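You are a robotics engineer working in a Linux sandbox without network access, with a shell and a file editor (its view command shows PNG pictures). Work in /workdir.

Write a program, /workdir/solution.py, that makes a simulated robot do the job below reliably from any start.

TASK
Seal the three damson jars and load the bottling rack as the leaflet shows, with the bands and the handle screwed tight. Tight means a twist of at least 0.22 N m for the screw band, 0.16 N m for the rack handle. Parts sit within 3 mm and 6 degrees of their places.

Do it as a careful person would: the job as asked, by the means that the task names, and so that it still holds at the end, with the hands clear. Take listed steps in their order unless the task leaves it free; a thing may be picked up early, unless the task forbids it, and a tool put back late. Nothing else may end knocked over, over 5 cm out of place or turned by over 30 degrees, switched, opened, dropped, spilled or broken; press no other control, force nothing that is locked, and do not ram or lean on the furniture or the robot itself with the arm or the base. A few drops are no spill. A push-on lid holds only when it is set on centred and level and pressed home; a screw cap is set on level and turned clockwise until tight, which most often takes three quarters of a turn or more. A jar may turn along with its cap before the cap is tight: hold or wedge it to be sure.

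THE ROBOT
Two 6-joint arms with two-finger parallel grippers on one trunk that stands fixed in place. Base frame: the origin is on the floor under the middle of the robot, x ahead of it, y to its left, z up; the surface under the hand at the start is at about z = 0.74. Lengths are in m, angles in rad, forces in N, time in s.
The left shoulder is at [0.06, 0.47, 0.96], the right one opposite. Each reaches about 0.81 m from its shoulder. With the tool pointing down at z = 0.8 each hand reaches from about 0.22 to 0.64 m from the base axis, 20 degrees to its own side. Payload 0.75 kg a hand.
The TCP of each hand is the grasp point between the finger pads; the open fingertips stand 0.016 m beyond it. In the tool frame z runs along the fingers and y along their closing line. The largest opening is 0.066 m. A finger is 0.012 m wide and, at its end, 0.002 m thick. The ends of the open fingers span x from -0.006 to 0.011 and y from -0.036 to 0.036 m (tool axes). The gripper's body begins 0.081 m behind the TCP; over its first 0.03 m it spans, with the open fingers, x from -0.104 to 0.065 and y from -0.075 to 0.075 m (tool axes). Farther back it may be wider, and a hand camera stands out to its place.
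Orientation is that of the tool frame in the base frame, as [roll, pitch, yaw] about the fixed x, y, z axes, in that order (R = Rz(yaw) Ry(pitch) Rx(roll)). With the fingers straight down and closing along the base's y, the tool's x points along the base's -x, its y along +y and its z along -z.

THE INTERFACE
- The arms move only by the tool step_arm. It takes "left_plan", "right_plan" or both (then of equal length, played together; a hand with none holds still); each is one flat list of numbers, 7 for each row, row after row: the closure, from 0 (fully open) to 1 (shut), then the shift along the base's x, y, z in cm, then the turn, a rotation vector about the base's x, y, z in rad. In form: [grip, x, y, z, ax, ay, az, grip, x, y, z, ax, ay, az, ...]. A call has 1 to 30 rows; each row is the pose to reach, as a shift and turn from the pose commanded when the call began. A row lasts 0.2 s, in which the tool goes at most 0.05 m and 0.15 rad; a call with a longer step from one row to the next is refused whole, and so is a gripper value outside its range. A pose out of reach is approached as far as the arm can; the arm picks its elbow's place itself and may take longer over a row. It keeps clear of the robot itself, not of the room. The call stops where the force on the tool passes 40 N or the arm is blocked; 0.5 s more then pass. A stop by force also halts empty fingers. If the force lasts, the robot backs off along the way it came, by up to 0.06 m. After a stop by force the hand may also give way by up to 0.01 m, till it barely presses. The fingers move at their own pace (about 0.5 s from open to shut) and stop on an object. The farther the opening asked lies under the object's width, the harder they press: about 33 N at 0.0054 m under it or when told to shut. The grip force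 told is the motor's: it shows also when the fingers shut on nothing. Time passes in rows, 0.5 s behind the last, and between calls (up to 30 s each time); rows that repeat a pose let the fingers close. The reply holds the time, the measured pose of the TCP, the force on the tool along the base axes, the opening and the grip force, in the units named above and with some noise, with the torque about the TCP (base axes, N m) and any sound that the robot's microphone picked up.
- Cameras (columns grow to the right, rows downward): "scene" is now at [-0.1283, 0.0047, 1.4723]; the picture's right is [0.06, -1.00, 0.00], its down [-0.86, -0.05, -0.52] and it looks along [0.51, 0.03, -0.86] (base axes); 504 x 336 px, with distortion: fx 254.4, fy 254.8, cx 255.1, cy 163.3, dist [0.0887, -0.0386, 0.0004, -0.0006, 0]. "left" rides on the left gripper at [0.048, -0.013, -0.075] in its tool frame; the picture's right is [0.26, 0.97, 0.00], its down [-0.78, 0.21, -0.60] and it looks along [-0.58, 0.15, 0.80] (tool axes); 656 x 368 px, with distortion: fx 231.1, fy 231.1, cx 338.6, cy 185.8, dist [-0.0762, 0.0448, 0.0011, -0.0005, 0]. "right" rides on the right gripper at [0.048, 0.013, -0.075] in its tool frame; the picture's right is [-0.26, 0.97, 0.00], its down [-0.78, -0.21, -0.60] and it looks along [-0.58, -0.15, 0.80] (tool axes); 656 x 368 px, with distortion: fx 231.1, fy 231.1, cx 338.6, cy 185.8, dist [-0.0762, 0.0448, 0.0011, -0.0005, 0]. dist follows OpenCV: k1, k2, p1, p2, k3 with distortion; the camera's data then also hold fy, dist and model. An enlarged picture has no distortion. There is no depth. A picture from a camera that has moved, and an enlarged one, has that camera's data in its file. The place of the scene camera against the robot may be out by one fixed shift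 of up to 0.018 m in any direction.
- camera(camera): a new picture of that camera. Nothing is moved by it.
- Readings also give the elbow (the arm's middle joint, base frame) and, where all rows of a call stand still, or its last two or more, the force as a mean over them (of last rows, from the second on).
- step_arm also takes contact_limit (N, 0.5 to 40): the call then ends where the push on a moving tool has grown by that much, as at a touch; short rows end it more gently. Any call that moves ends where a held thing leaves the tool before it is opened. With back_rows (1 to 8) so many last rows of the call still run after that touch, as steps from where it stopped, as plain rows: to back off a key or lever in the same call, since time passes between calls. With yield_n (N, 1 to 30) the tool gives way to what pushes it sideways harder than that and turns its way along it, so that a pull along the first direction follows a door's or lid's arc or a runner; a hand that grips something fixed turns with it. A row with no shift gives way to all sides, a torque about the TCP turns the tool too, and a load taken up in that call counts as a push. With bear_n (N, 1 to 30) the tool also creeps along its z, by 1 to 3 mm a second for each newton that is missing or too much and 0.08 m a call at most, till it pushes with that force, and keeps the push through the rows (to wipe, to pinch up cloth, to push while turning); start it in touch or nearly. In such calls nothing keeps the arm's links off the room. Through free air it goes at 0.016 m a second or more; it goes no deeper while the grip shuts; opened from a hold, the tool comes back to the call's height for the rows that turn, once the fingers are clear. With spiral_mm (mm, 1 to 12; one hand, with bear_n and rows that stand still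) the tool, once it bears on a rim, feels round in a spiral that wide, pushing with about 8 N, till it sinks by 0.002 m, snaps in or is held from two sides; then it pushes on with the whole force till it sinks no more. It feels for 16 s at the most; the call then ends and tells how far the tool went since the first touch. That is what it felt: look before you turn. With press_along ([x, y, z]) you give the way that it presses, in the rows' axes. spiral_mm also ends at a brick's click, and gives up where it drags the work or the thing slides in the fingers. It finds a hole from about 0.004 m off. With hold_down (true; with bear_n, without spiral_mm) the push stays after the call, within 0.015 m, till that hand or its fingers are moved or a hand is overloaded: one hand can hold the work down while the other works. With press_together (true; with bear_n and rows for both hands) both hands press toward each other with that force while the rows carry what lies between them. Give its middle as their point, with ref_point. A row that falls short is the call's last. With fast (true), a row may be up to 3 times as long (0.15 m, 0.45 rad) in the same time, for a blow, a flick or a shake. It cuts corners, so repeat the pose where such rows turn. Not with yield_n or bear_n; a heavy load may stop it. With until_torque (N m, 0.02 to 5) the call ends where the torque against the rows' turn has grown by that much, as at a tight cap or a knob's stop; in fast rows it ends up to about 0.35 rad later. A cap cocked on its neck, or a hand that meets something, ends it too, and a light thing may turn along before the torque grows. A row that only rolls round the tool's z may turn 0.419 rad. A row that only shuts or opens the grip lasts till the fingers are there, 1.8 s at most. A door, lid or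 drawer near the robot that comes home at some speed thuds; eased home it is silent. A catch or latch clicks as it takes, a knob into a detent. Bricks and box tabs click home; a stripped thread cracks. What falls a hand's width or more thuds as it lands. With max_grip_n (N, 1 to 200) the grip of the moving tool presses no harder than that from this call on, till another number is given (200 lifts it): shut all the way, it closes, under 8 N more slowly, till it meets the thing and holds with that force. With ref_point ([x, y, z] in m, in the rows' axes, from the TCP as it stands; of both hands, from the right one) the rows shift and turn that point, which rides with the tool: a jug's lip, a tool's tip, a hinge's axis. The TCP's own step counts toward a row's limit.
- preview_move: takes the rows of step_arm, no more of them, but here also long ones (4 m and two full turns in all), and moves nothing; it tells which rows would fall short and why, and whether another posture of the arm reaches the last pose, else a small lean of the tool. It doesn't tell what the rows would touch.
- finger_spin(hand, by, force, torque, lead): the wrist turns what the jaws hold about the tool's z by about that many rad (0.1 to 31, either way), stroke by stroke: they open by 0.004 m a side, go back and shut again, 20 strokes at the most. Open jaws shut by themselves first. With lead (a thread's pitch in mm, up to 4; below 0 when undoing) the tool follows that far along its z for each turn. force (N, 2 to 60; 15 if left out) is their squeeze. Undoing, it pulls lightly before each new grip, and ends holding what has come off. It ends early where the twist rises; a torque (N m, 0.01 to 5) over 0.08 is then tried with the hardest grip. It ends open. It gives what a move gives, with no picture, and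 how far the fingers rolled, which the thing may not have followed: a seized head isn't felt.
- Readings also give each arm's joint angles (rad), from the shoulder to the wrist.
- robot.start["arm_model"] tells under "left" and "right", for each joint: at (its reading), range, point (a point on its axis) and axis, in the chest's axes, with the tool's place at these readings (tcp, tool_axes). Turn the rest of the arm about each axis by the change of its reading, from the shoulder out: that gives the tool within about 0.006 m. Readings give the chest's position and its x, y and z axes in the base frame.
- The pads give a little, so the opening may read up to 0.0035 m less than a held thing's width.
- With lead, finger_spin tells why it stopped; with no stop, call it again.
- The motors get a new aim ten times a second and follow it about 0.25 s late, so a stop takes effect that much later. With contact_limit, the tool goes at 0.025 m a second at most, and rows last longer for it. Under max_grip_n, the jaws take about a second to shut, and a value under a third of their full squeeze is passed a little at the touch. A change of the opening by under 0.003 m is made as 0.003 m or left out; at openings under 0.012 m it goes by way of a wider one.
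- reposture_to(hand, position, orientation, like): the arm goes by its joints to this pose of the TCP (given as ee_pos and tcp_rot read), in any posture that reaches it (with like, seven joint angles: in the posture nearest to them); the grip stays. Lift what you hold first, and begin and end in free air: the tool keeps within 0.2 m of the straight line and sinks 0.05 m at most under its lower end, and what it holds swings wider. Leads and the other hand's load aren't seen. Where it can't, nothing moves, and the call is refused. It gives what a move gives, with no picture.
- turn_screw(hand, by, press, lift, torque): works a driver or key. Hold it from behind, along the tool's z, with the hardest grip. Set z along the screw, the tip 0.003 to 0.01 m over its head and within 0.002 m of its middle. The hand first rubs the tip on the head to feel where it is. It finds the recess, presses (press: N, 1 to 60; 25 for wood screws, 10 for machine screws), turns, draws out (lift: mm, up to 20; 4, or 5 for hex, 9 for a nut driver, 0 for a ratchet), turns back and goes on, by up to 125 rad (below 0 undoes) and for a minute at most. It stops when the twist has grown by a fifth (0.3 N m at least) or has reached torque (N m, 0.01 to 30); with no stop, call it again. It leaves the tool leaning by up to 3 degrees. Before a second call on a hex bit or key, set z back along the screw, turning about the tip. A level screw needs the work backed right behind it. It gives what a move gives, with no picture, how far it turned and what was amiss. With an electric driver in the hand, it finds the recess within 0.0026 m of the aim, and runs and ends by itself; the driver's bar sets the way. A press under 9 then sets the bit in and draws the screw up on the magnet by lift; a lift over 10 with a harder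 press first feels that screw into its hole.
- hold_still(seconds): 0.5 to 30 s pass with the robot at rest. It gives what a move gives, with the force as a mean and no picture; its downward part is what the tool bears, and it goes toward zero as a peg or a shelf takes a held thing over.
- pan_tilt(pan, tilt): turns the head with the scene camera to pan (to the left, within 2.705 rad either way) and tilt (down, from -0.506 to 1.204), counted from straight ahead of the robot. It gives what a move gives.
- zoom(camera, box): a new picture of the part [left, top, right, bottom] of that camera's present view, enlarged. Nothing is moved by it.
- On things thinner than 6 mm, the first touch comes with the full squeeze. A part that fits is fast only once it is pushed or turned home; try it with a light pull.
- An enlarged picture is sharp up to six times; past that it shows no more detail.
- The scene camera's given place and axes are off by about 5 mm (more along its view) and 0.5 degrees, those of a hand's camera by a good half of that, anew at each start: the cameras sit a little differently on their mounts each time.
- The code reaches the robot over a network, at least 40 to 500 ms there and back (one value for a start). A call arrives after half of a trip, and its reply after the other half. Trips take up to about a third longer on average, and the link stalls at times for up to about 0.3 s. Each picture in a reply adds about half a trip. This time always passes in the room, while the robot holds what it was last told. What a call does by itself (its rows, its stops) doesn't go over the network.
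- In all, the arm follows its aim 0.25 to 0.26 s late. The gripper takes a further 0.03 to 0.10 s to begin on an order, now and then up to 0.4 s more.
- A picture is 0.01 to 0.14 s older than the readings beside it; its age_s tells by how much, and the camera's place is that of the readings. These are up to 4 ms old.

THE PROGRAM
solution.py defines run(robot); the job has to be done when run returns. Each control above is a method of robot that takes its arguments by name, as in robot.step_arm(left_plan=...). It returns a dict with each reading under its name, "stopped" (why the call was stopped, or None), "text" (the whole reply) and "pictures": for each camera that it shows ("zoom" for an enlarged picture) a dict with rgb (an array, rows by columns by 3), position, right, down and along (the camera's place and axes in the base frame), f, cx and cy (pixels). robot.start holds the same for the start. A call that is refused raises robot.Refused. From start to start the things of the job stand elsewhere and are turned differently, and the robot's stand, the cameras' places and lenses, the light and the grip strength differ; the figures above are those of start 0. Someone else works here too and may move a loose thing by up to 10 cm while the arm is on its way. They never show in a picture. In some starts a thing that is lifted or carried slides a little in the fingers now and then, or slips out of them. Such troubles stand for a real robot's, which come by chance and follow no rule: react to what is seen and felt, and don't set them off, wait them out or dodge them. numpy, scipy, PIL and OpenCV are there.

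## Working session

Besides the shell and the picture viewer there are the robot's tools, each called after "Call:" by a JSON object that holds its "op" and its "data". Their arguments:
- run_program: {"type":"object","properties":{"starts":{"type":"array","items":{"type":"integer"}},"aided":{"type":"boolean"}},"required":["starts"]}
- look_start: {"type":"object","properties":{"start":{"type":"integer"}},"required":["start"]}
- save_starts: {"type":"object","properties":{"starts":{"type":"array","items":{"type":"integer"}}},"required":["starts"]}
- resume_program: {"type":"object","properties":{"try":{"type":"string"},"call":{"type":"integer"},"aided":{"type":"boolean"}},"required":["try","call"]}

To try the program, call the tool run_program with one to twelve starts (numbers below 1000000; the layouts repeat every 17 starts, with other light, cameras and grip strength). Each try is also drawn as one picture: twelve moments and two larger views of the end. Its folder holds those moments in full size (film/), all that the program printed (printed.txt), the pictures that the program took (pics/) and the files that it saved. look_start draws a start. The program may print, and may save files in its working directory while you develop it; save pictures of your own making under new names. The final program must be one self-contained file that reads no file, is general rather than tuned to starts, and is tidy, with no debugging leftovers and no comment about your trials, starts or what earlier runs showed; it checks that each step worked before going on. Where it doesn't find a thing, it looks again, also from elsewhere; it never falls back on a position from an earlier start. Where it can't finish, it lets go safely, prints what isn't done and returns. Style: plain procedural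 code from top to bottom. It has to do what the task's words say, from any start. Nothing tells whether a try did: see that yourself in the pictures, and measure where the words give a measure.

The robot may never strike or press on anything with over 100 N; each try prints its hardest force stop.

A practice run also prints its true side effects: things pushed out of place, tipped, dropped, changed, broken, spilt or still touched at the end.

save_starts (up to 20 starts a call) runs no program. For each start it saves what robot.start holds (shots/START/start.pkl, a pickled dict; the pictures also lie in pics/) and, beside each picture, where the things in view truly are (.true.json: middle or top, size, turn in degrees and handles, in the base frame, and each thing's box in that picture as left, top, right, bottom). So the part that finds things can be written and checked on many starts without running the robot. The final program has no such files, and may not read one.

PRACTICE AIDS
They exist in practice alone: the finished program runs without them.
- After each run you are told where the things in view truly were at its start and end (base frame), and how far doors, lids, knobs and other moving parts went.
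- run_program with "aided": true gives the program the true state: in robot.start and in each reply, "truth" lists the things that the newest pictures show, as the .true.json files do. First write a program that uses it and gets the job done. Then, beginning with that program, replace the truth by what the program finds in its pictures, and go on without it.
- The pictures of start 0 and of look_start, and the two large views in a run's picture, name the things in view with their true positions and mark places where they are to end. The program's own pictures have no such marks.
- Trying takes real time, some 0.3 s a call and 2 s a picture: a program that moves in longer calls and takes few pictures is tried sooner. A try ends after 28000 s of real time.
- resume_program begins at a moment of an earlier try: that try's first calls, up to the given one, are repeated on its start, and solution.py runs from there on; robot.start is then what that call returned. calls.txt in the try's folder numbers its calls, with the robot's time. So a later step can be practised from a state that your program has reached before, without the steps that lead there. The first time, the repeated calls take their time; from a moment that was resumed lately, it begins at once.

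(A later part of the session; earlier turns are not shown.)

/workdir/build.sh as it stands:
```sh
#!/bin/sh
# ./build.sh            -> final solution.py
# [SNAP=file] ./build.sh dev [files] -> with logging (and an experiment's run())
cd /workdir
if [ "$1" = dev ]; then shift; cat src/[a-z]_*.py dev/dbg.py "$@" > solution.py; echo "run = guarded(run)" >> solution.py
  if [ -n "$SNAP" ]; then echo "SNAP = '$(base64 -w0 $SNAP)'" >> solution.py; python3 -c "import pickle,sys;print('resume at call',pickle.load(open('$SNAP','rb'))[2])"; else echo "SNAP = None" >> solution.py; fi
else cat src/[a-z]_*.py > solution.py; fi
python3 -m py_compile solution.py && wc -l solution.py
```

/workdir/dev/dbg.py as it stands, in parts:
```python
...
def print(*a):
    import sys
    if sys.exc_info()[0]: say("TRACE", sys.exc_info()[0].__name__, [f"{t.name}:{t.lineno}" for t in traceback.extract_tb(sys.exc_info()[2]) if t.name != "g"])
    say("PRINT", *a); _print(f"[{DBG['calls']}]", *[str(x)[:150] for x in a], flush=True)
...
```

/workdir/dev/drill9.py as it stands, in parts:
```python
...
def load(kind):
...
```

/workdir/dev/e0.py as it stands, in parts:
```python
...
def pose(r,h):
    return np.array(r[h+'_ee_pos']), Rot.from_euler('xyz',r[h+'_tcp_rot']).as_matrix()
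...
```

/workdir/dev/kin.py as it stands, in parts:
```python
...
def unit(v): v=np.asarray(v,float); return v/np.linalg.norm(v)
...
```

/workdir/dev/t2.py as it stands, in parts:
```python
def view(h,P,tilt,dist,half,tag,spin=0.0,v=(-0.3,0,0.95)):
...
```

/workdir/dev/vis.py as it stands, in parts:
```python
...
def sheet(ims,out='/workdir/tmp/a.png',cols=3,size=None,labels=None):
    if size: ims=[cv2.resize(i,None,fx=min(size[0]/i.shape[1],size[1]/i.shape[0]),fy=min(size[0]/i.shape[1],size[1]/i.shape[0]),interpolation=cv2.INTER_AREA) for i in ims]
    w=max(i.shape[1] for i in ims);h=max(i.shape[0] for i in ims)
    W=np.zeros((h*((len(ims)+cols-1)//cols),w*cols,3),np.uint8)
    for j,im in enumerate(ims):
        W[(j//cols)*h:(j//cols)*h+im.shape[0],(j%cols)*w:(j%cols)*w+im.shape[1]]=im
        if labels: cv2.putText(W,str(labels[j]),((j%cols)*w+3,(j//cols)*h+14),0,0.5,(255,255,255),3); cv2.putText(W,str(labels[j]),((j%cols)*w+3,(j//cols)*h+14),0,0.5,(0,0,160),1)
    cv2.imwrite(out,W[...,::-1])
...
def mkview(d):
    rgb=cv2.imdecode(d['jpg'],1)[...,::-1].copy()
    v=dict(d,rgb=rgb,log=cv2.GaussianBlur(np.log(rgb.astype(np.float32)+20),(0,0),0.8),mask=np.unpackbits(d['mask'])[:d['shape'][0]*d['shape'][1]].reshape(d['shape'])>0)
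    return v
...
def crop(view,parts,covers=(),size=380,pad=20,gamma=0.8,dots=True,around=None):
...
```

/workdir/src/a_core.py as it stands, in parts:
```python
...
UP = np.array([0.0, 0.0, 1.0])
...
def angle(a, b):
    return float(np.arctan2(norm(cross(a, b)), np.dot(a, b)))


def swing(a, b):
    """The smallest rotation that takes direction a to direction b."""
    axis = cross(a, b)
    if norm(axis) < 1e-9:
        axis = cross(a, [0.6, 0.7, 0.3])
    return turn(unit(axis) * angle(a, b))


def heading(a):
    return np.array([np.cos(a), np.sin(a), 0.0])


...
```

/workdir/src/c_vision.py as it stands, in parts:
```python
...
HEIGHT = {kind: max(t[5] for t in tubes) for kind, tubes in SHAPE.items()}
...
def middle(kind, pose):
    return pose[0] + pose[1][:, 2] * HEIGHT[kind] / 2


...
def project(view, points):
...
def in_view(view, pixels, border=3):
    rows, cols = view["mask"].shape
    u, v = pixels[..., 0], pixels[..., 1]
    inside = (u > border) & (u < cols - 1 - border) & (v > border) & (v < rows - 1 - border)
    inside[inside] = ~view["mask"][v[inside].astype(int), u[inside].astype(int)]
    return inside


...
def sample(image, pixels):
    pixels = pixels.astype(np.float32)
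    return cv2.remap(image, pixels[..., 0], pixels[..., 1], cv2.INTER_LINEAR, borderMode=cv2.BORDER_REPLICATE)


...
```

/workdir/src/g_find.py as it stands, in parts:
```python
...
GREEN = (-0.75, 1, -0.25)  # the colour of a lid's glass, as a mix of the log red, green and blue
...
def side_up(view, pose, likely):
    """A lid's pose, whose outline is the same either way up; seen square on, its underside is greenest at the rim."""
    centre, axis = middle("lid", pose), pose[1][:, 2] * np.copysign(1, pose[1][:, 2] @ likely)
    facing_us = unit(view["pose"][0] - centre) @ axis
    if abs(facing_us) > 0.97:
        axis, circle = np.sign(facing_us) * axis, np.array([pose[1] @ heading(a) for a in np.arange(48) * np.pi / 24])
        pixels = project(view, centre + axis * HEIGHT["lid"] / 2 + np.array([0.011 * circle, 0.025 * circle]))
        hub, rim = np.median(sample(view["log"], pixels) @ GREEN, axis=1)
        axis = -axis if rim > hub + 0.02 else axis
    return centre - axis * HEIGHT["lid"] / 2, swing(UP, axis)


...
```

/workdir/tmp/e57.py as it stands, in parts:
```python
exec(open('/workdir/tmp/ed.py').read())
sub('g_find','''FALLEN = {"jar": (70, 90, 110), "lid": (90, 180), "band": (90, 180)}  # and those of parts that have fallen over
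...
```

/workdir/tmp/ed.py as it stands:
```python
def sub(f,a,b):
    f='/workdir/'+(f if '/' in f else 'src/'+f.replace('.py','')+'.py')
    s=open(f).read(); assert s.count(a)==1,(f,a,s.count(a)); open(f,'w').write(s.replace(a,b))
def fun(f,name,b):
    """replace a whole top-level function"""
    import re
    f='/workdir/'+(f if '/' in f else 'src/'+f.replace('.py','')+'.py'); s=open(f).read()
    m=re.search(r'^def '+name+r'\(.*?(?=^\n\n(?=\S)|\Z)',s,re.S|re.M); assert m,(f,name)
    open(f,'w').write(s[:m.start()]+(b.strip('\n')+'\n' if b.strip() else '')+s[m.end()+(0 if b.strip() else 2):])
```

Call:
{"op": "run_program", "data": {"starts": [232,184,237,230], "aided": true}}

```text
start 232: the program ran to its end; ended at 4847 s after 2791 calls; force stops 0; side effects: none; picture: runs/057_start232/film.png
truly, at the start (base frame, m): bottling rack middle [0.387, 0.113, 0.757], turned -93.0 degrees; damson jar middle [0.601, 0.182, 0.786], turned -32.0 degrees; rubber ring middle [0.451, -0.088, 0.759], turned -93.0 degrees; glass lid middle [0.29, -0.067, 0.745], turned 9.0 degrees; damson jar middle [0.451, 0.433, 0.786], turned 66.0 degrees; rubber ring middle [0.447, -0.173, 0.759], turned -93.0 degrees; glass lid middle [0.349, -0.159, 0.745], turned -85.0 degrees; damson jar middle [0.286, 0.551, 0.786], turned -101.0 degrees; rubber ring middle [0.442, -0.257, 0.759], turned -93.0 degrees; glass lid middle [0.335, -0.283, 0.745], turned -41.0 degrees; bottling thermometer middle [0.534, -0.06, 0.755], turned -34.0 degrees; screw band middle [0.48, 0.559, 0.751], turned -130.0 degrees; screw band middle [0.36, 0.321, 0.751], turned 135.0 degrees; screw band middle [0.517, 0.322, 0.751], turned 132.0 degrees; rack handle middle [0.628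, 0.092, 0.756], turned 152.0 degrees; ring rest middle [0.447, -0.173, 0.749], turned -93.0 degrees
truly, at the end (base frame, m): bottling rack middle [0.387, 0.113, 0.757], turned -93.0 degrees; damson jar middle [0.452, 0.109, 0.79], turned -140.0 degrees; rubber ring middle [0.357, 0.17, 0.829], turned -174.0 degrees; glass lid middle [0.451, 0.11, 0.836], turned -31.0 degrees; damson jar middle [0.351, 0.059, 0.79], turned -51.0 degrees; glass lid middle [0.476, 0.338, 0.745], turned -86.0 degrees; damson jar middle [0.356, 0.17, 0.79], turned -163.0 degrees; glass lid middle [0.35, 0.06, 0.836], turned 154.0 degrees; bottling thermometer middle [0.536, -0.061, 0.755], turned -35.0 degrees; screw band middle [0.351, 0.059, 0.831], turned -7.0 degrees; screw band middle [0.452, 0.109, 0.831], turned 77.0 degrees; screw band middle [0.458, 0.538, 0.751], turned -15.0 degrees; rack handle middle [0.628, 0.092, 0.756], turned 152.0 degrees; ring rest middle [0.448, -0.173, 0.749], turned -93.0 degrees
[319] DRILL flipped lid
[357] DRILL flipped band
[540] DRILL stole lid 0
[727] Trying again: the band does not go into its place.
[1000] Trying again: the lid has gone from its jar.
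[1082] Trying again: the jaws have missed the lid.
[1133] Trying again: no lid is found.
[1355] Trying again: the lid does not go into its place.
[1582] Trying again: the lid does not go into its place.
[1760] Trying again: the lid does not go into its place.
[1963] Trying again: the lid does not go into its place.
[2142] Trying again: the lid does not go into its place.
[2186] Trying again: the left arm was stopped: stopped in row 7 (left hand): the held thing left the tool; the commanded pose is now the measured one.
[2381] Trying again: the lid does not go into its place.
[2595] Trying again: the lid does not go into its place.
[2777] Giving up: the lid does not go into its place.
[2791] Not done: lid, band, handle, thermometer.
[2791] done jjjBllrrrB t 4847.0 real 6585 cpu 645 pictures 362

start 184: the program ran to its end; ended at 3527 s after 1568 calls; force stops 0; side effects: none; picture: runs/057_start184/film.png
truly, at the start (base frame, m): bottling rack middle [0.466, 0.039, 0.757], turned -83.0 degrees; damson jar middle [0.312, 0.31, 0.786], turned -163.0 degrees; rubber ring middle [0.511, -0.185, 0.767], turned -85.0 degrees; glass lid middle [0.322, -0.19, 0.745], turned -115.0 degrees; damson jar middle [0.632, 0.32, 0.786], turned 24.0 degrees; rubber ring middle [0.462, -0.274, 0.759], turned -93.0 degrees; glass lid middle [0.575, -0.37, 0.745], turned 40.0 degrees; damson jar middle [0.462, 0.231, 0.786], turned 89.0 degrees; rubber ring middle [0.458, -0.359, 0.759], turned -93.0 degrees; glass lid middle [0.337, -0.322, 0.745], turned -119.0 degrees; bottling thermometer middle [0.533, -0.189, 0.789], turned 29.0 degrees; screw band middle [0.504, 0.53, 0.751], turned -128.0 degrees; screw band middle [0.398, 0.427, 0.751], turned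 -173.0 degrees; screw band middle [0.648, 0.063, 0.751], turned 153.0 degrees; rack handle middle [0.316, -0.296, 0.756], turned -69.0 degrees; ring rest middle [0.462, -0.274, 0.749], turned -93.0 degrees
truly, at the end (base frame, m): bottling rack middle [0.466, 0.039, 0.757], turned -83.0 degrees; damson jar middle [0.531, 0.048, 0.79], turned 43.0 degrees; glass lid middle [0.423, 0.215, 0.745], turned 41.0 degrees; damson jar middle [0.441, -0.022, 0.79], turned -85.0 degrees; rubber ring middle [0.427, 0.092, 0.829], turned 23.0 degrees; glass lid middle [0.441, -0.021, 0.836], turned 5.0 degrees; damson jar middle [0.427, 0.092, 0.79], turned 58.0 degrees; glass lid middle [0.531, 0.048, 0.836], turned 87.0 degrees; bottling thermometer middle [0.533, -0.189, 0.789], turned 29.0 degrees; screw band middle [0.531, 0.048, 0.831], turned -68.0 degrees; screw band middle [0.441, -0.022, 0.831], turned -138.0 degrees; screw band middle [0.422, 0.215, 0.751], turned -103.0 degrees; rack handle middle [0.356, -0.197, 0.756], turned 6.0 degrees; ring rest middle [0.462, -0.274, 0.749], turned -93.0 degrees
[321] DRILL flipped lid
[363] DRILL flipped band
[561] DRILL stole lid 0
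[1052] Trying again: the lid has gone from its jar.
[1107] Trying again: no lid is found.
[1153] Trying again: no lid is found.
[1199] Trying again: no lid is found.
[1245] Trying again: no lid is found.
[1291] Trying again: no lid is found.
[1337] Trying again: no lid is found.
[1383] Trying again: no lid is found.
[1429] Trying again: no lid is found.
[1475] Trying again: no lid is found.
[1521] Trying again: no lid is found.
[1567] Giving up: no lid is found.
[1568] Not done: lid, band, handle, thermometer.
[1568] done jjjBllrrrB t 3527.1 real 3833 cpu 419 pictures 317

start 237: the program ran to its end; ended at 2618 s after 1133 calls; force stops 0; side effects: none; picture: runs/057_start237/film.png
truly, at the start (base frame, m): bottling rack middle [0.35, 0.09, 0.757], turned -90.0 degrees; damson jar middle [0.525, 0.278, 0.786], turned 63.0 degrees; rubber ring middle [0.392, -0.124, 0.759], turned -89.0 degrees; glass lid middle [0.28, -0.108, 0.745], turned -147.0 degrees; damson jar middle [0.367, 0.288, 0.786], turned 24.0 degrees; rubber ring middle [0.393, -0.209, 0.759], turned -89.0 degrees; glass lid middle [0.606, -0.27, 0.745], turned 53.0 degrees; damson jar middle [0.22, 0.385, 0.786], turned -65.0 degrees; rubber ring middle [0.395, -0.294, 0.759], turned -89.0 degrees; glass lid middle [0.299, -0.235, 0.745], turned 115.0 degrees; bottling thermometer middle [0.24, -0.112, 0.752], turned 43.0 degrees; screw band middle [0.309, 0.459, 0.751], turned 170.0 degrees; screw band middle [0.552, 0.396, 0.751], turned 1.0 degrees; screw band middle [0.51, 0.565, 0.751], turned 45.0 degrees; rack handle middle [0.57, 0.087, 0.764], turned 2.0 degrees; ring rest middle [0.393, -0.209, 0.749], turned -89.0 degrees
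truly, at the end (base frame, m): bottling rack middle [0.348, 0.091, 0.757], turned -91.0 degrees; damson jar middle [0.315, 0.035, 0.79], turned -50.0 degrees; rubber ring middle [0.315, 0.035, 0.829], turned -171.0 degrees; glass lid middle [0.415, 0.091, 0.836], turned -150.0 degrees; damson jar middle [0.316, 0.148, 0.79], turned -71.0 degrees; glass lid middle [0.314, 0.035, 0.836], turned 12.0 degrees; damson jar middle [0.415, 0.091, 0.79], turned 21.0 degrees; glass lid middle [0.316, 0.148, 0.836], turned -7.0 degrees; bottling thermometer middle [0.348, 0.092, 0.859], turned -147.0 degrees; screw band middle [0.315, 0.035, 0.831], turned 173.0 degrees; screw band middle [0.415, 0.091, 0.831], turned 161.0 degrees; screw band middle [0.316, 0.148, 0.831], turned 108.0 degrees; rack handle middle [0.348, 0.091, 0.828], turned 30.0 degrees; ring rest middle [0.393, -0.209, 0.749], turned -89.0 degrees
[300] DRILL flipped lid
[339] DRILL flipped band
[503] DRILL stole lid 0
[770] Trying again: the lid has gone from its jar.
[1133] The rack is loaded. Twists (N m): handle 0.35, band 0.45, band 0.48, band 0.59.
[1133] done jjjHBBllrrrtBl t 2618.2 real 3590 cpu 315 pictures 181

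start 230: the program ran to its end; ended at 3254 s after 1645 calls; force stops 0; side effects: none; picture: runs/057_start230/film.png
truly, at the start (base frame, m): bottling rack middle [0.449, 0.02, 0.757], turned -91.0 degrees; damson jar middle [0.553, 0.204, 0.786], turned -48.0 degrees; rubber ring middle [0.482, -0.229, 0.759], turned -88.0 degrees; glass lid middle [0.302, -0.362, 0.745], turned 124.0 degrees; damson jar middle [0.438, 0.334, 0.786], turned -65.0 degrees; rubber ring middle [0.484, -0.314, 0.759], turned -88.0 degrees; glass lid middle [0.724, -0.266, 0.745], turned -39.0 degrees; damson jar middle [0.351, 0.179, 0.786], turned -90.0 degrees; rubber ring middle [0.513, -0.385, 0.765], turned -77.0 degrees; glass lid middle [0.328, -0.246, 0.745], turned 34.0 degrees; bottling thermometer middle [0.436, -0.407, 0.793], turned 43.0 degrees; screw band middle [0.56, 0.339, 0.751], turned 72.0 degrees; screw band middle [0.491, 0.477, 0.751], turned -109.0 degrees; screw band middle [0.44, 0.187, 0.751], turned -121.0 degrees; rack handle middle [0.559, -0.397, 0.756], turned -155.0 degrees; ring rest middle [0.484, -0.314, 0.749], turned -88.0 degrees
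truly, at the end (base frame, m): bottling rack middle [0.448, 0.021, 0.757], turned -91.0 degrees; damson jar middle [0.514, 0.019, 0.79], turned -101.0 degrees; rubber ring middle [0.414, -0.035, 0.829], turned -154.0 degrees; glass lid middle [0.414, -0.035, 0.836], turned -32.0 degrees; damson jar middle [0.414, -0.035, 0.79], turned -73.0 degrees; rubber ring middle [0.515, 0.019, 0.829], turned -46.0 degrees; glass lid middle [0.515, 0.019, 0.836], turned -81.0 degrees; damson jar middle [0.416, 0.079, 0.79], turned -140.0 degrees; rubber ring middle [0.416, 0.079, 0.829], turned 45.0 degrees; glass lid middle [0.416, 0.079, 0.836], turned -61.0 degrees; bottling thermometer middle [0.448, 0.021, 0.859], turned -179.0 degrees; screw band middle [0.414, -0.035, 0.831], turned -92.0 degrees; screw band middle [0.514, 0.019, 0.831], turned 141.0 degrees; screw band middle [0.416, 0.079, 0.831], turned 19.0 degrees; rack handle middle [0.448, 0.021, 0.828], turned -165.0 degrees; ring rest middle [0.484, -0.314, 0.749], turned -88.0 degrees
[339] DRILL flipped lid
[379] DRILL flipped band
[540] DRILL stole lid 0
[1002] Trying again: the lid has gone from its jar.
[1645] The rack is loaded. Twists (N m): handle 0.37, band 0.47, band 0.39, band 0.37.
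[1645] done jjjHBBllrrrtBl t 3254.1 real 4498 cpu 359 pictures 243
```

```bash
cd /workdir; grep -E "PRINT|PLAN|inspect v[0-9]+ lid|BRING|BROUGHT|SITS|gripped lid" runs/057_start232/debug.txt | cut -c1-170 | awk -F'[][]' '$2>280 && $2<1800' | grep -v "gripped band" | head -70
```

```text
[291] gripped lid [343, -159, 746] tilt 1 err [-0.1, -1.6, 1.2] t0 width 0.0511 force 22.9 off [ 0.8 -0.1  0.5] moved [0.4 0.3 0.3]
[300] BROUGHT lid [371, -215, 767] tilt 89 err [-0.1, -1.8, 1.3] t90
[300] BRING lid 180 4.1 right -135
[310] gripped lid [372, -213, 768] tilt 90 err [0.5, -0.9, 1.5] t90 width 0.0503 force 22.3 off [-0.4  0.3  0.5] moved [0.5 0.4 0.3]
[319] BROUGHT lid [351, -137, 747] tilt 180 err [-0.2, -1.6, 1.6] t180
[319] PRINT DRILL flipped lid
[319] BRING band 90 3.4 left 45
[338] BROUGHT band [432, 389, 771] tilt 91 err [-0.5, -0.0, 0.8] t90
[338] BRING band 180 3.5 left 140
[357] BROUGHT band [453, 540, 753] tilt 179 err [-1.1, 0.4, 1.5] t179
[357] PRINT DRILL flipped band
[387]   inspect v67 lid True [0.76, 0.76, 0.23, 0.24, 0.25, 0.25] lid [351, -135, 747] tilt 179 err [-0.3, 0.1, 2.0] t180
[387] PLAN lid [351, -135, 747] tilt 179 err [-0.3, 0.1, 2.0] t180 left lean -135 w 0.052 -> (array([494.6, 444.6, 766. ]), array([-0.7, -0.7,  0. ]))
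[398] gripped lid [353, -136, 745] tilt 180 err [1.7, -0.8, 0.3] t180 width 0.0511 force 22.2 off [-0.9 -0.6  0.4] moved [ 0.8  0.7 -0.9]
[408] PLAN lid [285, -67, 745] tilt 0 err [0.7, -1.7, -0.4] t0 left lean 12 w 0.052 -> 2
[418] gripped lid [286, -66, 745] tilt 0 err [1.9, -1.0, -0.2] t0 width 0.0511 force 22.9 off [ 0.1 -1.2  0.2] moved [-0.4  0.3  0.2]
[434] SITS True lid [ 1.2 -0.9  0.1] tilt 0.3  
[434] PLAN lid [330, -283, 744] tilt 0 err [0.8, -1.6, -0.6] t0 right lean 24 w 0.052 -> 1
[443] gripped lid [329, -282, 746] tilt 1 err [0.4, -0.5, 1.0] t0 width 0.0503 force 22.8 off [-0.   0.4  0.7] moved [ 0.1 -0.3 -0. ]
[460] SITS True lid [ 1.8 -0.2  0.4] tilt 0.2  
[460] PLAN lid [491, 437, 768] tilt 90 err [207.6, 502.3, 22.6] t0 left lean -35 w 0.052 -> 0
[471] gripped lid [491, 437, 768] tilt 90 err [206.7, 502.5, 22.7] t0 width 0.0503 force 23.1 off [0.3 0.8 0.6] moved [ 0.4 -0.1  0.4]
[517] SITS True lid [-1.6 -0.4  0.9] tilt 0.5  
[527] gripped lid [349, 173, 837] tilt 0 err [65.6, 238.3, 91.6] t0 width 0.0511 force 22.8 off [0.2 0.4 0.1] moved [-0.4  0.4  0.3]
[540]   inspect v94 lid True [0.62, 0.59, 0.21, 0.22, 0.22, 0.24] lid [492, 441, 748] tilt 1 err [208.4, 506.4, 2.9] t0
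[540] PRINT DRILL stole lid 0
[540] PLAN band [453, 540, 754] tilt 180 err [-0.9, 0.4, 1.6] t179 left lean 140 w 0.06 -> (array([450. , 523.4, 769.6]), array([0., 1., 0.]))
[558] PLAN band [453, 535, 772] tilt 91 err [-2.3, -0.5, 1.8] t90 left lean -35 w 0.06 -> 2
[727] PRINT Trying again: the band does not go into its place.
[756] PLAN band [353, 322, 752] tilt 0 err [-0.6, -0.5, 0.7] t0 left lean 12 w 0.06 -> 2
[783] SITS True band [-1.2 -0.6  0.2] tilt 0.4 band:[451, 110, 836] y-121 t0 jar:[451, 110, 790] y-75 t0
[871] SITS True band [-1.1 -0.7 -5.3] tilt 0.6 band:[451, 110, 831] y77 t0 jar:[451, 110, 790] y-140 t0
[871] PLAN band [451, 540, 754] tilt 0 err [-1.2, -0.5, 2.7] t0 left lean 0 w 0.06 -> 1
[894] SITS True band [ 1.6 -0.2  0.8] tilt 0.4 band:[352, 58, 836] y160 t0 jar:[352, 58, 790] y21 t0
[987] SITS True band [-0.5  1.6 -5.2] tilt 0.5 band:[350, 59, 831] y-8 t0 jar:[350, 59, 790] y-51 t0
[987] PLAN band [511, 324, 752] tilt 0 err [0.5, 0.0, 0.7] t0 left lean 0 w 0.06 -> 0
[1000] PRINT Trying again: the lid has gone from its jar.
[1033]   inspect v153 lid True [0.72, 0.0, 0.0, 0.0, 0.0, 0.01] lid [492, 441, 746] tilt 175 err [-0.8, 0.1, 1.3] t0
[1033] PLAN band [498, 461, 759] tilt 14 err [-0.9, 0.4, 1.4] t14 left lean 12 w 0.06 -> (array([450., 540., 740.]), array([0., 0., 1.]))
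[1052] PLAN lid [492, 441, 746] tilt 175 err [-0.8, 0.1, 1.3] t0 left lean 140 w 0.052 -> (array([470. , 333.6, 766. ]), array([0., 1., 0.]))
[1063] gripped lid [492, 441, 746] tilt 180 err [-2.7, -0.1, 0.5] t0 width 0.0507 force 23.0 off [0.1 0.1 1.2] moved [ 0.8 -0.1  0.2]
[1072] PLAN lid [461, 353, 761] tilt 90 err [-1.3, 15.8, -4.6] t90 left lean -35 w 0.052 -> 0
[1082] PRINT Trying again: the jaws have missed the lid.
[1133] PRINT Trying again: no lid is found.
[1169]   inspect v184 lid True [0.27, 0.28, 0.77, 0.78, 0.77, 0.78] lid [484, 337, 768] tilt 90 err [0.2, -0.2, 1.7] t90
[1169] PLAN lid [484, 337, 768] tilt 90 err [0.2, -0.2, 1.7] t90 left lean 45 w 0.052 -> (array([470., 340., 740.]), array([0., 0., 1.]))
[1179] gripped lid [482, 337, 768] tilt 90 err [0.6, 0.6, 1.7] t90 width 0.0503 force 22.7 off [0.1 0.3 1. ] moved [ 0.1 -0.1  0.2]
[1188] PLAN lid [470, 338, 747] tilt 0 err [0.1, -0.3, 1.8] t180 left lean 0 w 0.052 -> 0
[1197] gripped lid [470, 340, 747] tilt 0 err [0.2, -0.1, 1.8] t180 width 0.0503 force 22.9 off [ 0.4 -0.2  0.4] moved [ 0.3 -0.   0.2]
[1355] PRINT Trying again: the lid does not go into its place.
[1368]   inspect v208 lid True [0.61, 0.5, 0.24, 0.27, 0.27, 0.27] lid [472, 340, 750] tilt 2 err [-0.2, 0.2, 4.6] t180
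[1388] PLAN lid [472, 340, 750] tilt 2 err [-0.2, 0.2, 4.6] t180 left lean 12 w 0.052 -> 0
[1397] gripped lid [472, 339, 747] tilt 0 err [-2.1, -0.4, 1.9] t180 width 0.0511 force 22.2 off [-0.5 -0.3 -0.8] moved [0.8 0.2 0.5]
[1582] PRINT Trying again: the lid does not go into its place.
[1595]   inspect v229 lid True [0.55, 0.68, 0.26, 0.27, 0.26, 0.24] lid [491, 439, 749] tilt 1 err [-0.5, 0.8, 4.0] t180
[1615] PLAN lid [491, 439, 749] tilt 1 err [-0.5, 0.8, 4.0] t180 left lean -12 w 0.052 -> 0
[1624] gripped lid [491, 438, 747] tilt 0 err [-0.6, -0.6, 2.0] t180 width 0.0511 force 22.5 off [-0.2 -0.1 -0.2] moved [-0.4  0.2  0.3]
[1760] PRINT Trying again: the lid does not go into its place.
[1773]   inspect v250 lid True [0.69, 0.69, 0.27, 0.27, 0.28, 0.27] lid [474, 338, 748] tilt 1 err [-0.2, -0.1, 3.1] t180
[1793] PLAN lid [474, 338, 748] tilt 1 err [-0.2, -0.1, 3.1] t180 left lean 24 w 0.052 -> 0
```

```bash
cd /workdir; cat > tmp/lid5.py <<'E'
exec(open('/workdir/dev/vis.py').read())
import re
def ringv(view,pose,r,z):
    pts=np.array([pose[0]+pose[1]@(r*heading(a)+z*UP) for a in np.arange(48)*np.pi/24]); px=project(view,pts); ok=in_view(view,px)
    return np.median(sample(view['log'],px[None,ok])[0]@GREEN) if ok.sum()>5 else np.nan
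data=[];ims=[];lab=[]
for run in sorted(glob.glob('/workdir/runs/057*')):
    txt=open(run+'/debug.txt').read(); ms=list(re.finditer(r'inspect v(\d+) lid (\w+) (.*)\n',txt))
    L=pickle.load(open(run+'/log.pkl','rb'))
    for m in ms:
        i=int(m.group(1)); pose=L['views'][i]['fits'][-1]['fit']['pose']; v=mkview(L['views'][i])
        c=middle('lid',pose); a=pose[1][:,2]*np.sign(pose[1][2,2]); pose=(c-a*HEIGHT['lid']/2,swing(UP,a))
        data.append((run[-3:],m.group(3).split()[-1],[L['views'][i],L['views'][i+1]],pose))
        print(run[-3:],i,m.group(2),np.array([100*ringv(v,pose,r/1e3,0.0092) for r in (3,7,11,15,18,20,22,23.5,25)]).round(0), round(float(unit(v['pose'][0]-pose[0])@pose[1][:,2]),2), m.group(3).split('tilt')[1])
        if run.endswith('232') and i in (67,94,153,208,229,250):
            for j in (i,i+1): ims.append(crop(mkview(L['views'][j]),[('lid',pose)],size=300,pad=8,gamma=1,dots=True)); lab.append(f'{j} '+m.group(3).split()[-1])
pickle.dump(data,open('/workdir/tmp/lids3.pkl','wb'))
sheet(ims,cols=4,labels=lab)
E
python3 tmp/lid5.py
```

```text
184 58 True [8. 7. 7. 7. 6. 6. 6. 6. 5.] 0.04  90 err [1.4, 1.2, 1.1] t90
184 75 True [14. 14. 14. 14. 15. 13. 13. 15. 18.] 0.99  179 err [1.6, 0.2, 2.6] t180
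184 108 True [22. 22. 22. 22. 22. 22. 15. 15. 14.] 0.99  8 err [82.2, 357.1, -0.0] t180
230 73 True [15. 15. 15. 15. 15. 12. 14. 16. 21.] 0.99  176 err [-2.7, 1.3, -1.2] t179
230 98 True [21. 21. 21. 21. 22. 21. 18. 18. 13.] 0.94  0 err [3.4, -1.0, 2.3] t0
230 160 True [21. 20. 20. 20. 20. 20. 18. 18. 13.] 0.94  1 err [3.2, -0.7, 2.7] t0
232 67 True [16. 16. 16. 16. 16. 13. 15. 16. 20.] 0.99  179 err [-0.3, 0.1, 2.0] t180
232 94 True [25. 24. 24. 25. 24. 24. 18. 18. 17.] 0.99  1 err [208.4, 506.4, 2.9] t0
232 153 True [ 4.  4.  5. 22. 23. 23. 17. 17. 17.] 0.99  175 err [-0.8, 0.1, 1.3] t0
232 184 True [27. 27. 22. 24. 24. 25. 23. 22. 21.] -0.1  90 err [0.2, -0.2, 1.7] t90
232 208 True [17. 18. 17. 17. 17. 13. 19. 20. 18.] 0.98  2 err [-0.2, 0.2, 4.6] t180
232 229 True [18. 18. 18. 17. 17. 13. 18. 19. 18.] 0.98  1 err [-0.5, 0.8, 4.0] t180
232 250 True [17. 18. 18. 17. 18. 14. 18. 19. 18.] 0.98  1 err [-0.2, -0.1, 3.1] t180
232 271 True [17. 18. 17. 18. 18. 14. 18. 19. 19.] 0.99  1 err [-0.2, 0.5, 3.0] t180
232 292 True [18. 18. 18. 18. 18. 14. 18. 19. 18.] 0.99  1 err [-1.0, -0.5, 3.2] t180
232 298 True [18. 18. 18. 17. 17. 14. 18. 19. 18.] 0.99  1 err [-0.1, 1.9, 3.3] t180
232 318 True [18. 18. 18. 18. 17. 14. 18. 19. 18.] 0.98  1 err [0.0, 0.4, 3.0] t180
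232 339 True [18. 18. 17. 18. 18. 14. 18. 19. 18.] 0.99  1 err [-0.6, 0.2, 3.2] t180
232 360 True [18. 18. 18. 17. 17. 14. 18. 19. 18.] 0.99  1 err [-0.2, 0.0, 3.0] t180
237 67 True [15. 15. 15. 15. 15. 13. 13. 16. 20.] 1.0  177 err [0.4, 1.6, 2.1] t180
237 92 True [21. 21. 21. 21. 21. 21. 14. 15. 14.] 0.99  3 err [-0.1, 0.8, 0.6] t0
237 132 True [22. 22. 22. 21. 22. 21. 15. 15. 14.] 0.99  1 err [0.1, 0.7, 1.2] t0
```

View /workdir/tmp/a.png

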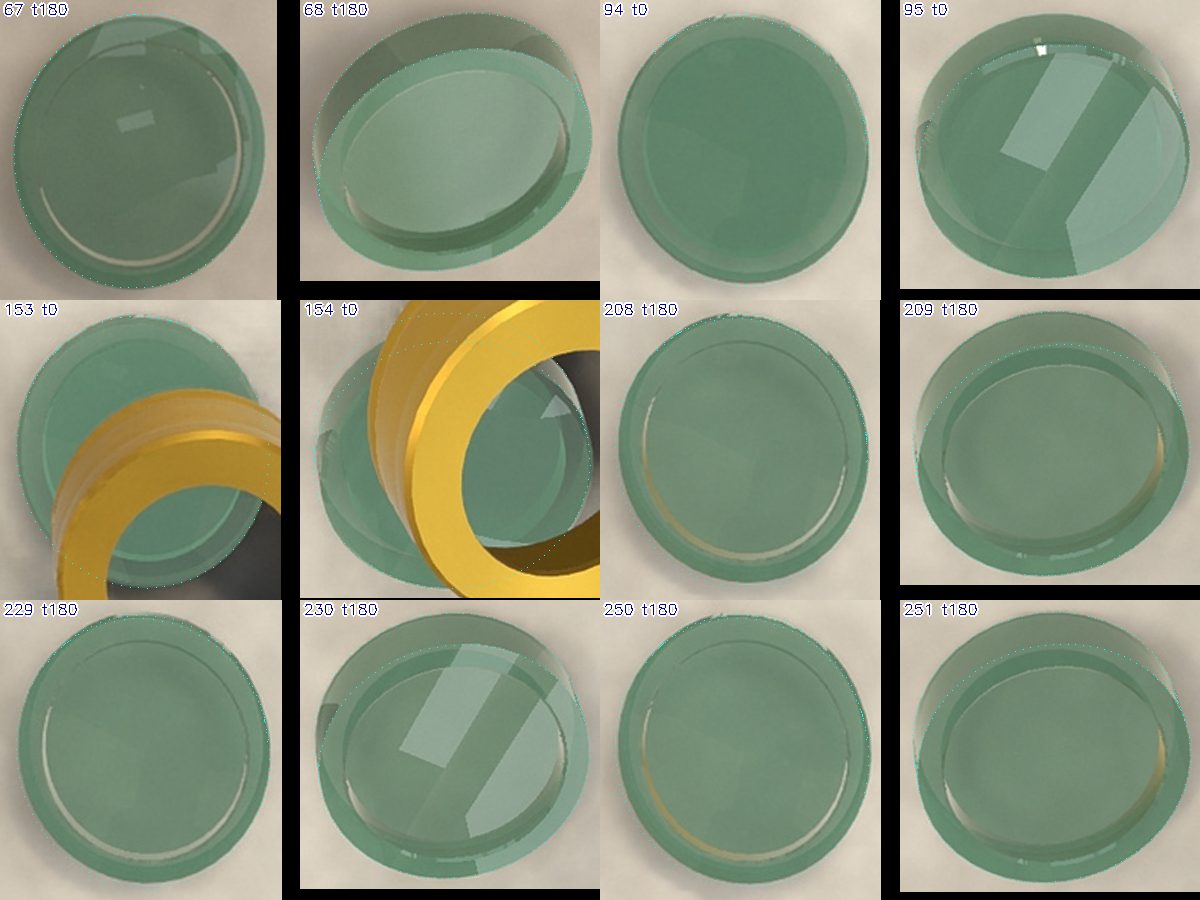

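```bash
cd /workdir; cat > tmp/e58.py <<'E'
exec(open('/workdir/tmp/ed.py').read())
sub('g_find','''"""A lid's pose, whose outline is the same either way up; seen square on, its underside is greenest at the rim."""''','''"""A lid's pose, whose outline is the same either way up; seen square on, only its top has a paler border."""''')
sub('g_find','''np.array([0.011 * circle, 0.025 * circle]))
        hub, rim = np.median(sample(view["log"], pixels) @ GREEN, axis=1)
        axis = -axis if rim > hub + 0.02 else axis''','''np.array([0.0195 * circle, 0.0235 * circle]))
        inside, border = np.median(sample(view["log"], pixels) @ GREEN, axis=1)
        axis = axis if border < inside - 0.02 else -axis''')
E
python3 tmp/e58.py; cat > tmp/lid4.py <<'E'
exec(open('/workdir/dev/vis.py').read())
def ringv(view,pose,r,z):
    pts=np.array([pose[0]+pose[1]@(r*heading(a)+z*UP) for a in np.arange(48)*np.pi/24]); px=project(view,pts)
    return np.median(sample(view['log'],px[None])[0]@GREEN)
for f in ('lids','lids2','lids3'):
  out=[]
  for run,t,vs,p in pickle.load(open(f'/workdir/tmp/{f}.pkl','rb')):
    v=mkview(vs[0]); out.append(f"{t}:{np.degrees(angle(side_up(v,p,UP)[1][:,2],UP)):.0f}({100*(ringv(v,p,.0235,.0092)-ringv(v,p,.0195,.0092)):.1f}|{unit(v['pose'][0]-p[0])@p[1][:,2]:.2f})")
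  print(' '.join(out))
E
python3 tmp/lid4.py; grep -E "PRINT|over |SITS|settled|PLAN" runs/057_start232/debug.txt | awk -F'[][]' '$2>=558 && $2<730' | cut -c1-130 | head -40
```

```text
0:0(-9.4|1.00) 180:179(0.7|1.00) 0:2(-6.6|0.95) 0:0(-7.6|1.00) 0:2(-7.9|0.99) 180:179(2.0|0.98) 0:1(-7.8|0.98) 0:2(-8.3|1.00) 0:3(-7.8|0.99) 180:178(1.0|1.00) 0:1(-7.0|0.99) 0:1(-2.7|0.94)
0:1(-7.1|1.00) 0:3(-4.6|0.94) 0:1(-7.4|0.99) 0:0(-8.2|1.00) 0:1(-7.6|1.00) 0:3(-2.8|0.93) 0:1(-6.8|1.00) 0:0(-1.5|0.94) 0:0(-7.7|1.00) 0:1(-5.0|0.95) 0:0(-7.7|1.00) 0:5(-8.3|0.99) 0:0(-6.7|0.95) 0:3(-3.2|0.84) 0:2(-8.2|0.99) 0:1(-0.6|0.83)
t90:90(-0.2|0.04) t180:179(1.3|0.99) t180:8(-7.2|0.99) t179:176(1.9|0.99) t0:0(-3.2|0.94) t0:1(-2.4|0.94) t180:179(1.0|0.99) t0:1(-6.1|0.99) t0:5(-6.2|0.99) t90:90(-2.8|-0.10) t180:178(3.4|0.98) t180:179(3.0|0.98) t180:179(2.5|0.98) t180:179(2.5|0.99) t180:179(3.3|0.99) t180:179(2.0|0.99) t180:179(2.2|0.98) t180:179(2.2|0.99) t180:179(2.7|0.99) t180:177(1.2|1.00) t0:3(-6.6|0.99) t0:1(-7.0|0.99)
[558] PLAN band [453, 535, 772] tilt 91 err [-2.3, -0.5, 1.8] t90 left lean -35 w 0.06 -> 2
[574]   settled 1.0 [-0.3 -0.2 -0.6]
[574]   over [ 0.  -0.2 21.4]
[575]   over [-0.5  0.1 16.8]
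[576]   over [-0.  -0.2 16.7]
[586]   settled 0.8 [ 0.3  0.1 -0.2]
[586]   over [ 0.6  0.  21.8]
[587]   over [ 0.   0.3 17. ]
[588]   over [ 0.3 -0.3 16.9]
[595]   settled 0.8 [ 0.1 -0.3  0.5]
[595]   over [ 1.8 -0.4 22.5]
[596]   over [ 0.2  0.7 16.8]
[597]   over [ 0.7  0.7 16.8]
[605]   settled 0.6 [ 0.1  0.  -0.2]
[605]   over [ 0.5  1.3 21.8]
[606]   over [-0.9  1.4 16.9]
[607]   over [-0.4  0.9 16.8]
[619]   settled 0.6 [-0.1  0.2 -0.7]
[619]   over [-1.   0.2 21.3]
[620]   over [-1.7  0.5 16.7]
[621]   over [-1.4 -0.1 16.6]
[629]   settled 0.8 [0.  0.3 0.1]
[629]   over [ 0.4 -1.1 22.1]
[630]   over [-0.5  0.1 16.5]
[631]   over [-0.1 -0.1 16.4]
[644]   settled 0.8 [-0.2 -0.2  0.3]
[644]   over [ 2.6 -0.3 22.3]
[645]   over [ 1.5 -0.1 16.7]
[646]   over [ 0.3  0.4 16.9]
[656]   settled 1.0 [-0.3 -0.2 -0.8]
[656]   over [ 1.8  1.5 21.2]
[657]   over [ 0.5  1.8 17.2]
[658]   over [-0.4  1.2 17.4]
[670]   settled 0.6 [-0.1 -0.2 -0.1]
[670]   over [ 0.3  2.1 21.9]
[671]   over [-1.1  3.3 17.8]
[672]   over [-2.1  3.3 17.8]
[688]   settled 0.4 [ 0.1 -0.   0.3]
[688]   over [-1.2  1.6 22.3]
[689]   over [-1.4  2.  15.7]
```

```bash
cd /workdir; ./build.sh; python3 tmp/lint.py | grep -v shadows; mkdir -p bak/18 && cp -r src solution.py bak/18/; grep -c DBG solution.py
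```

```text
2584 solution.py
unused []
[]
0
```

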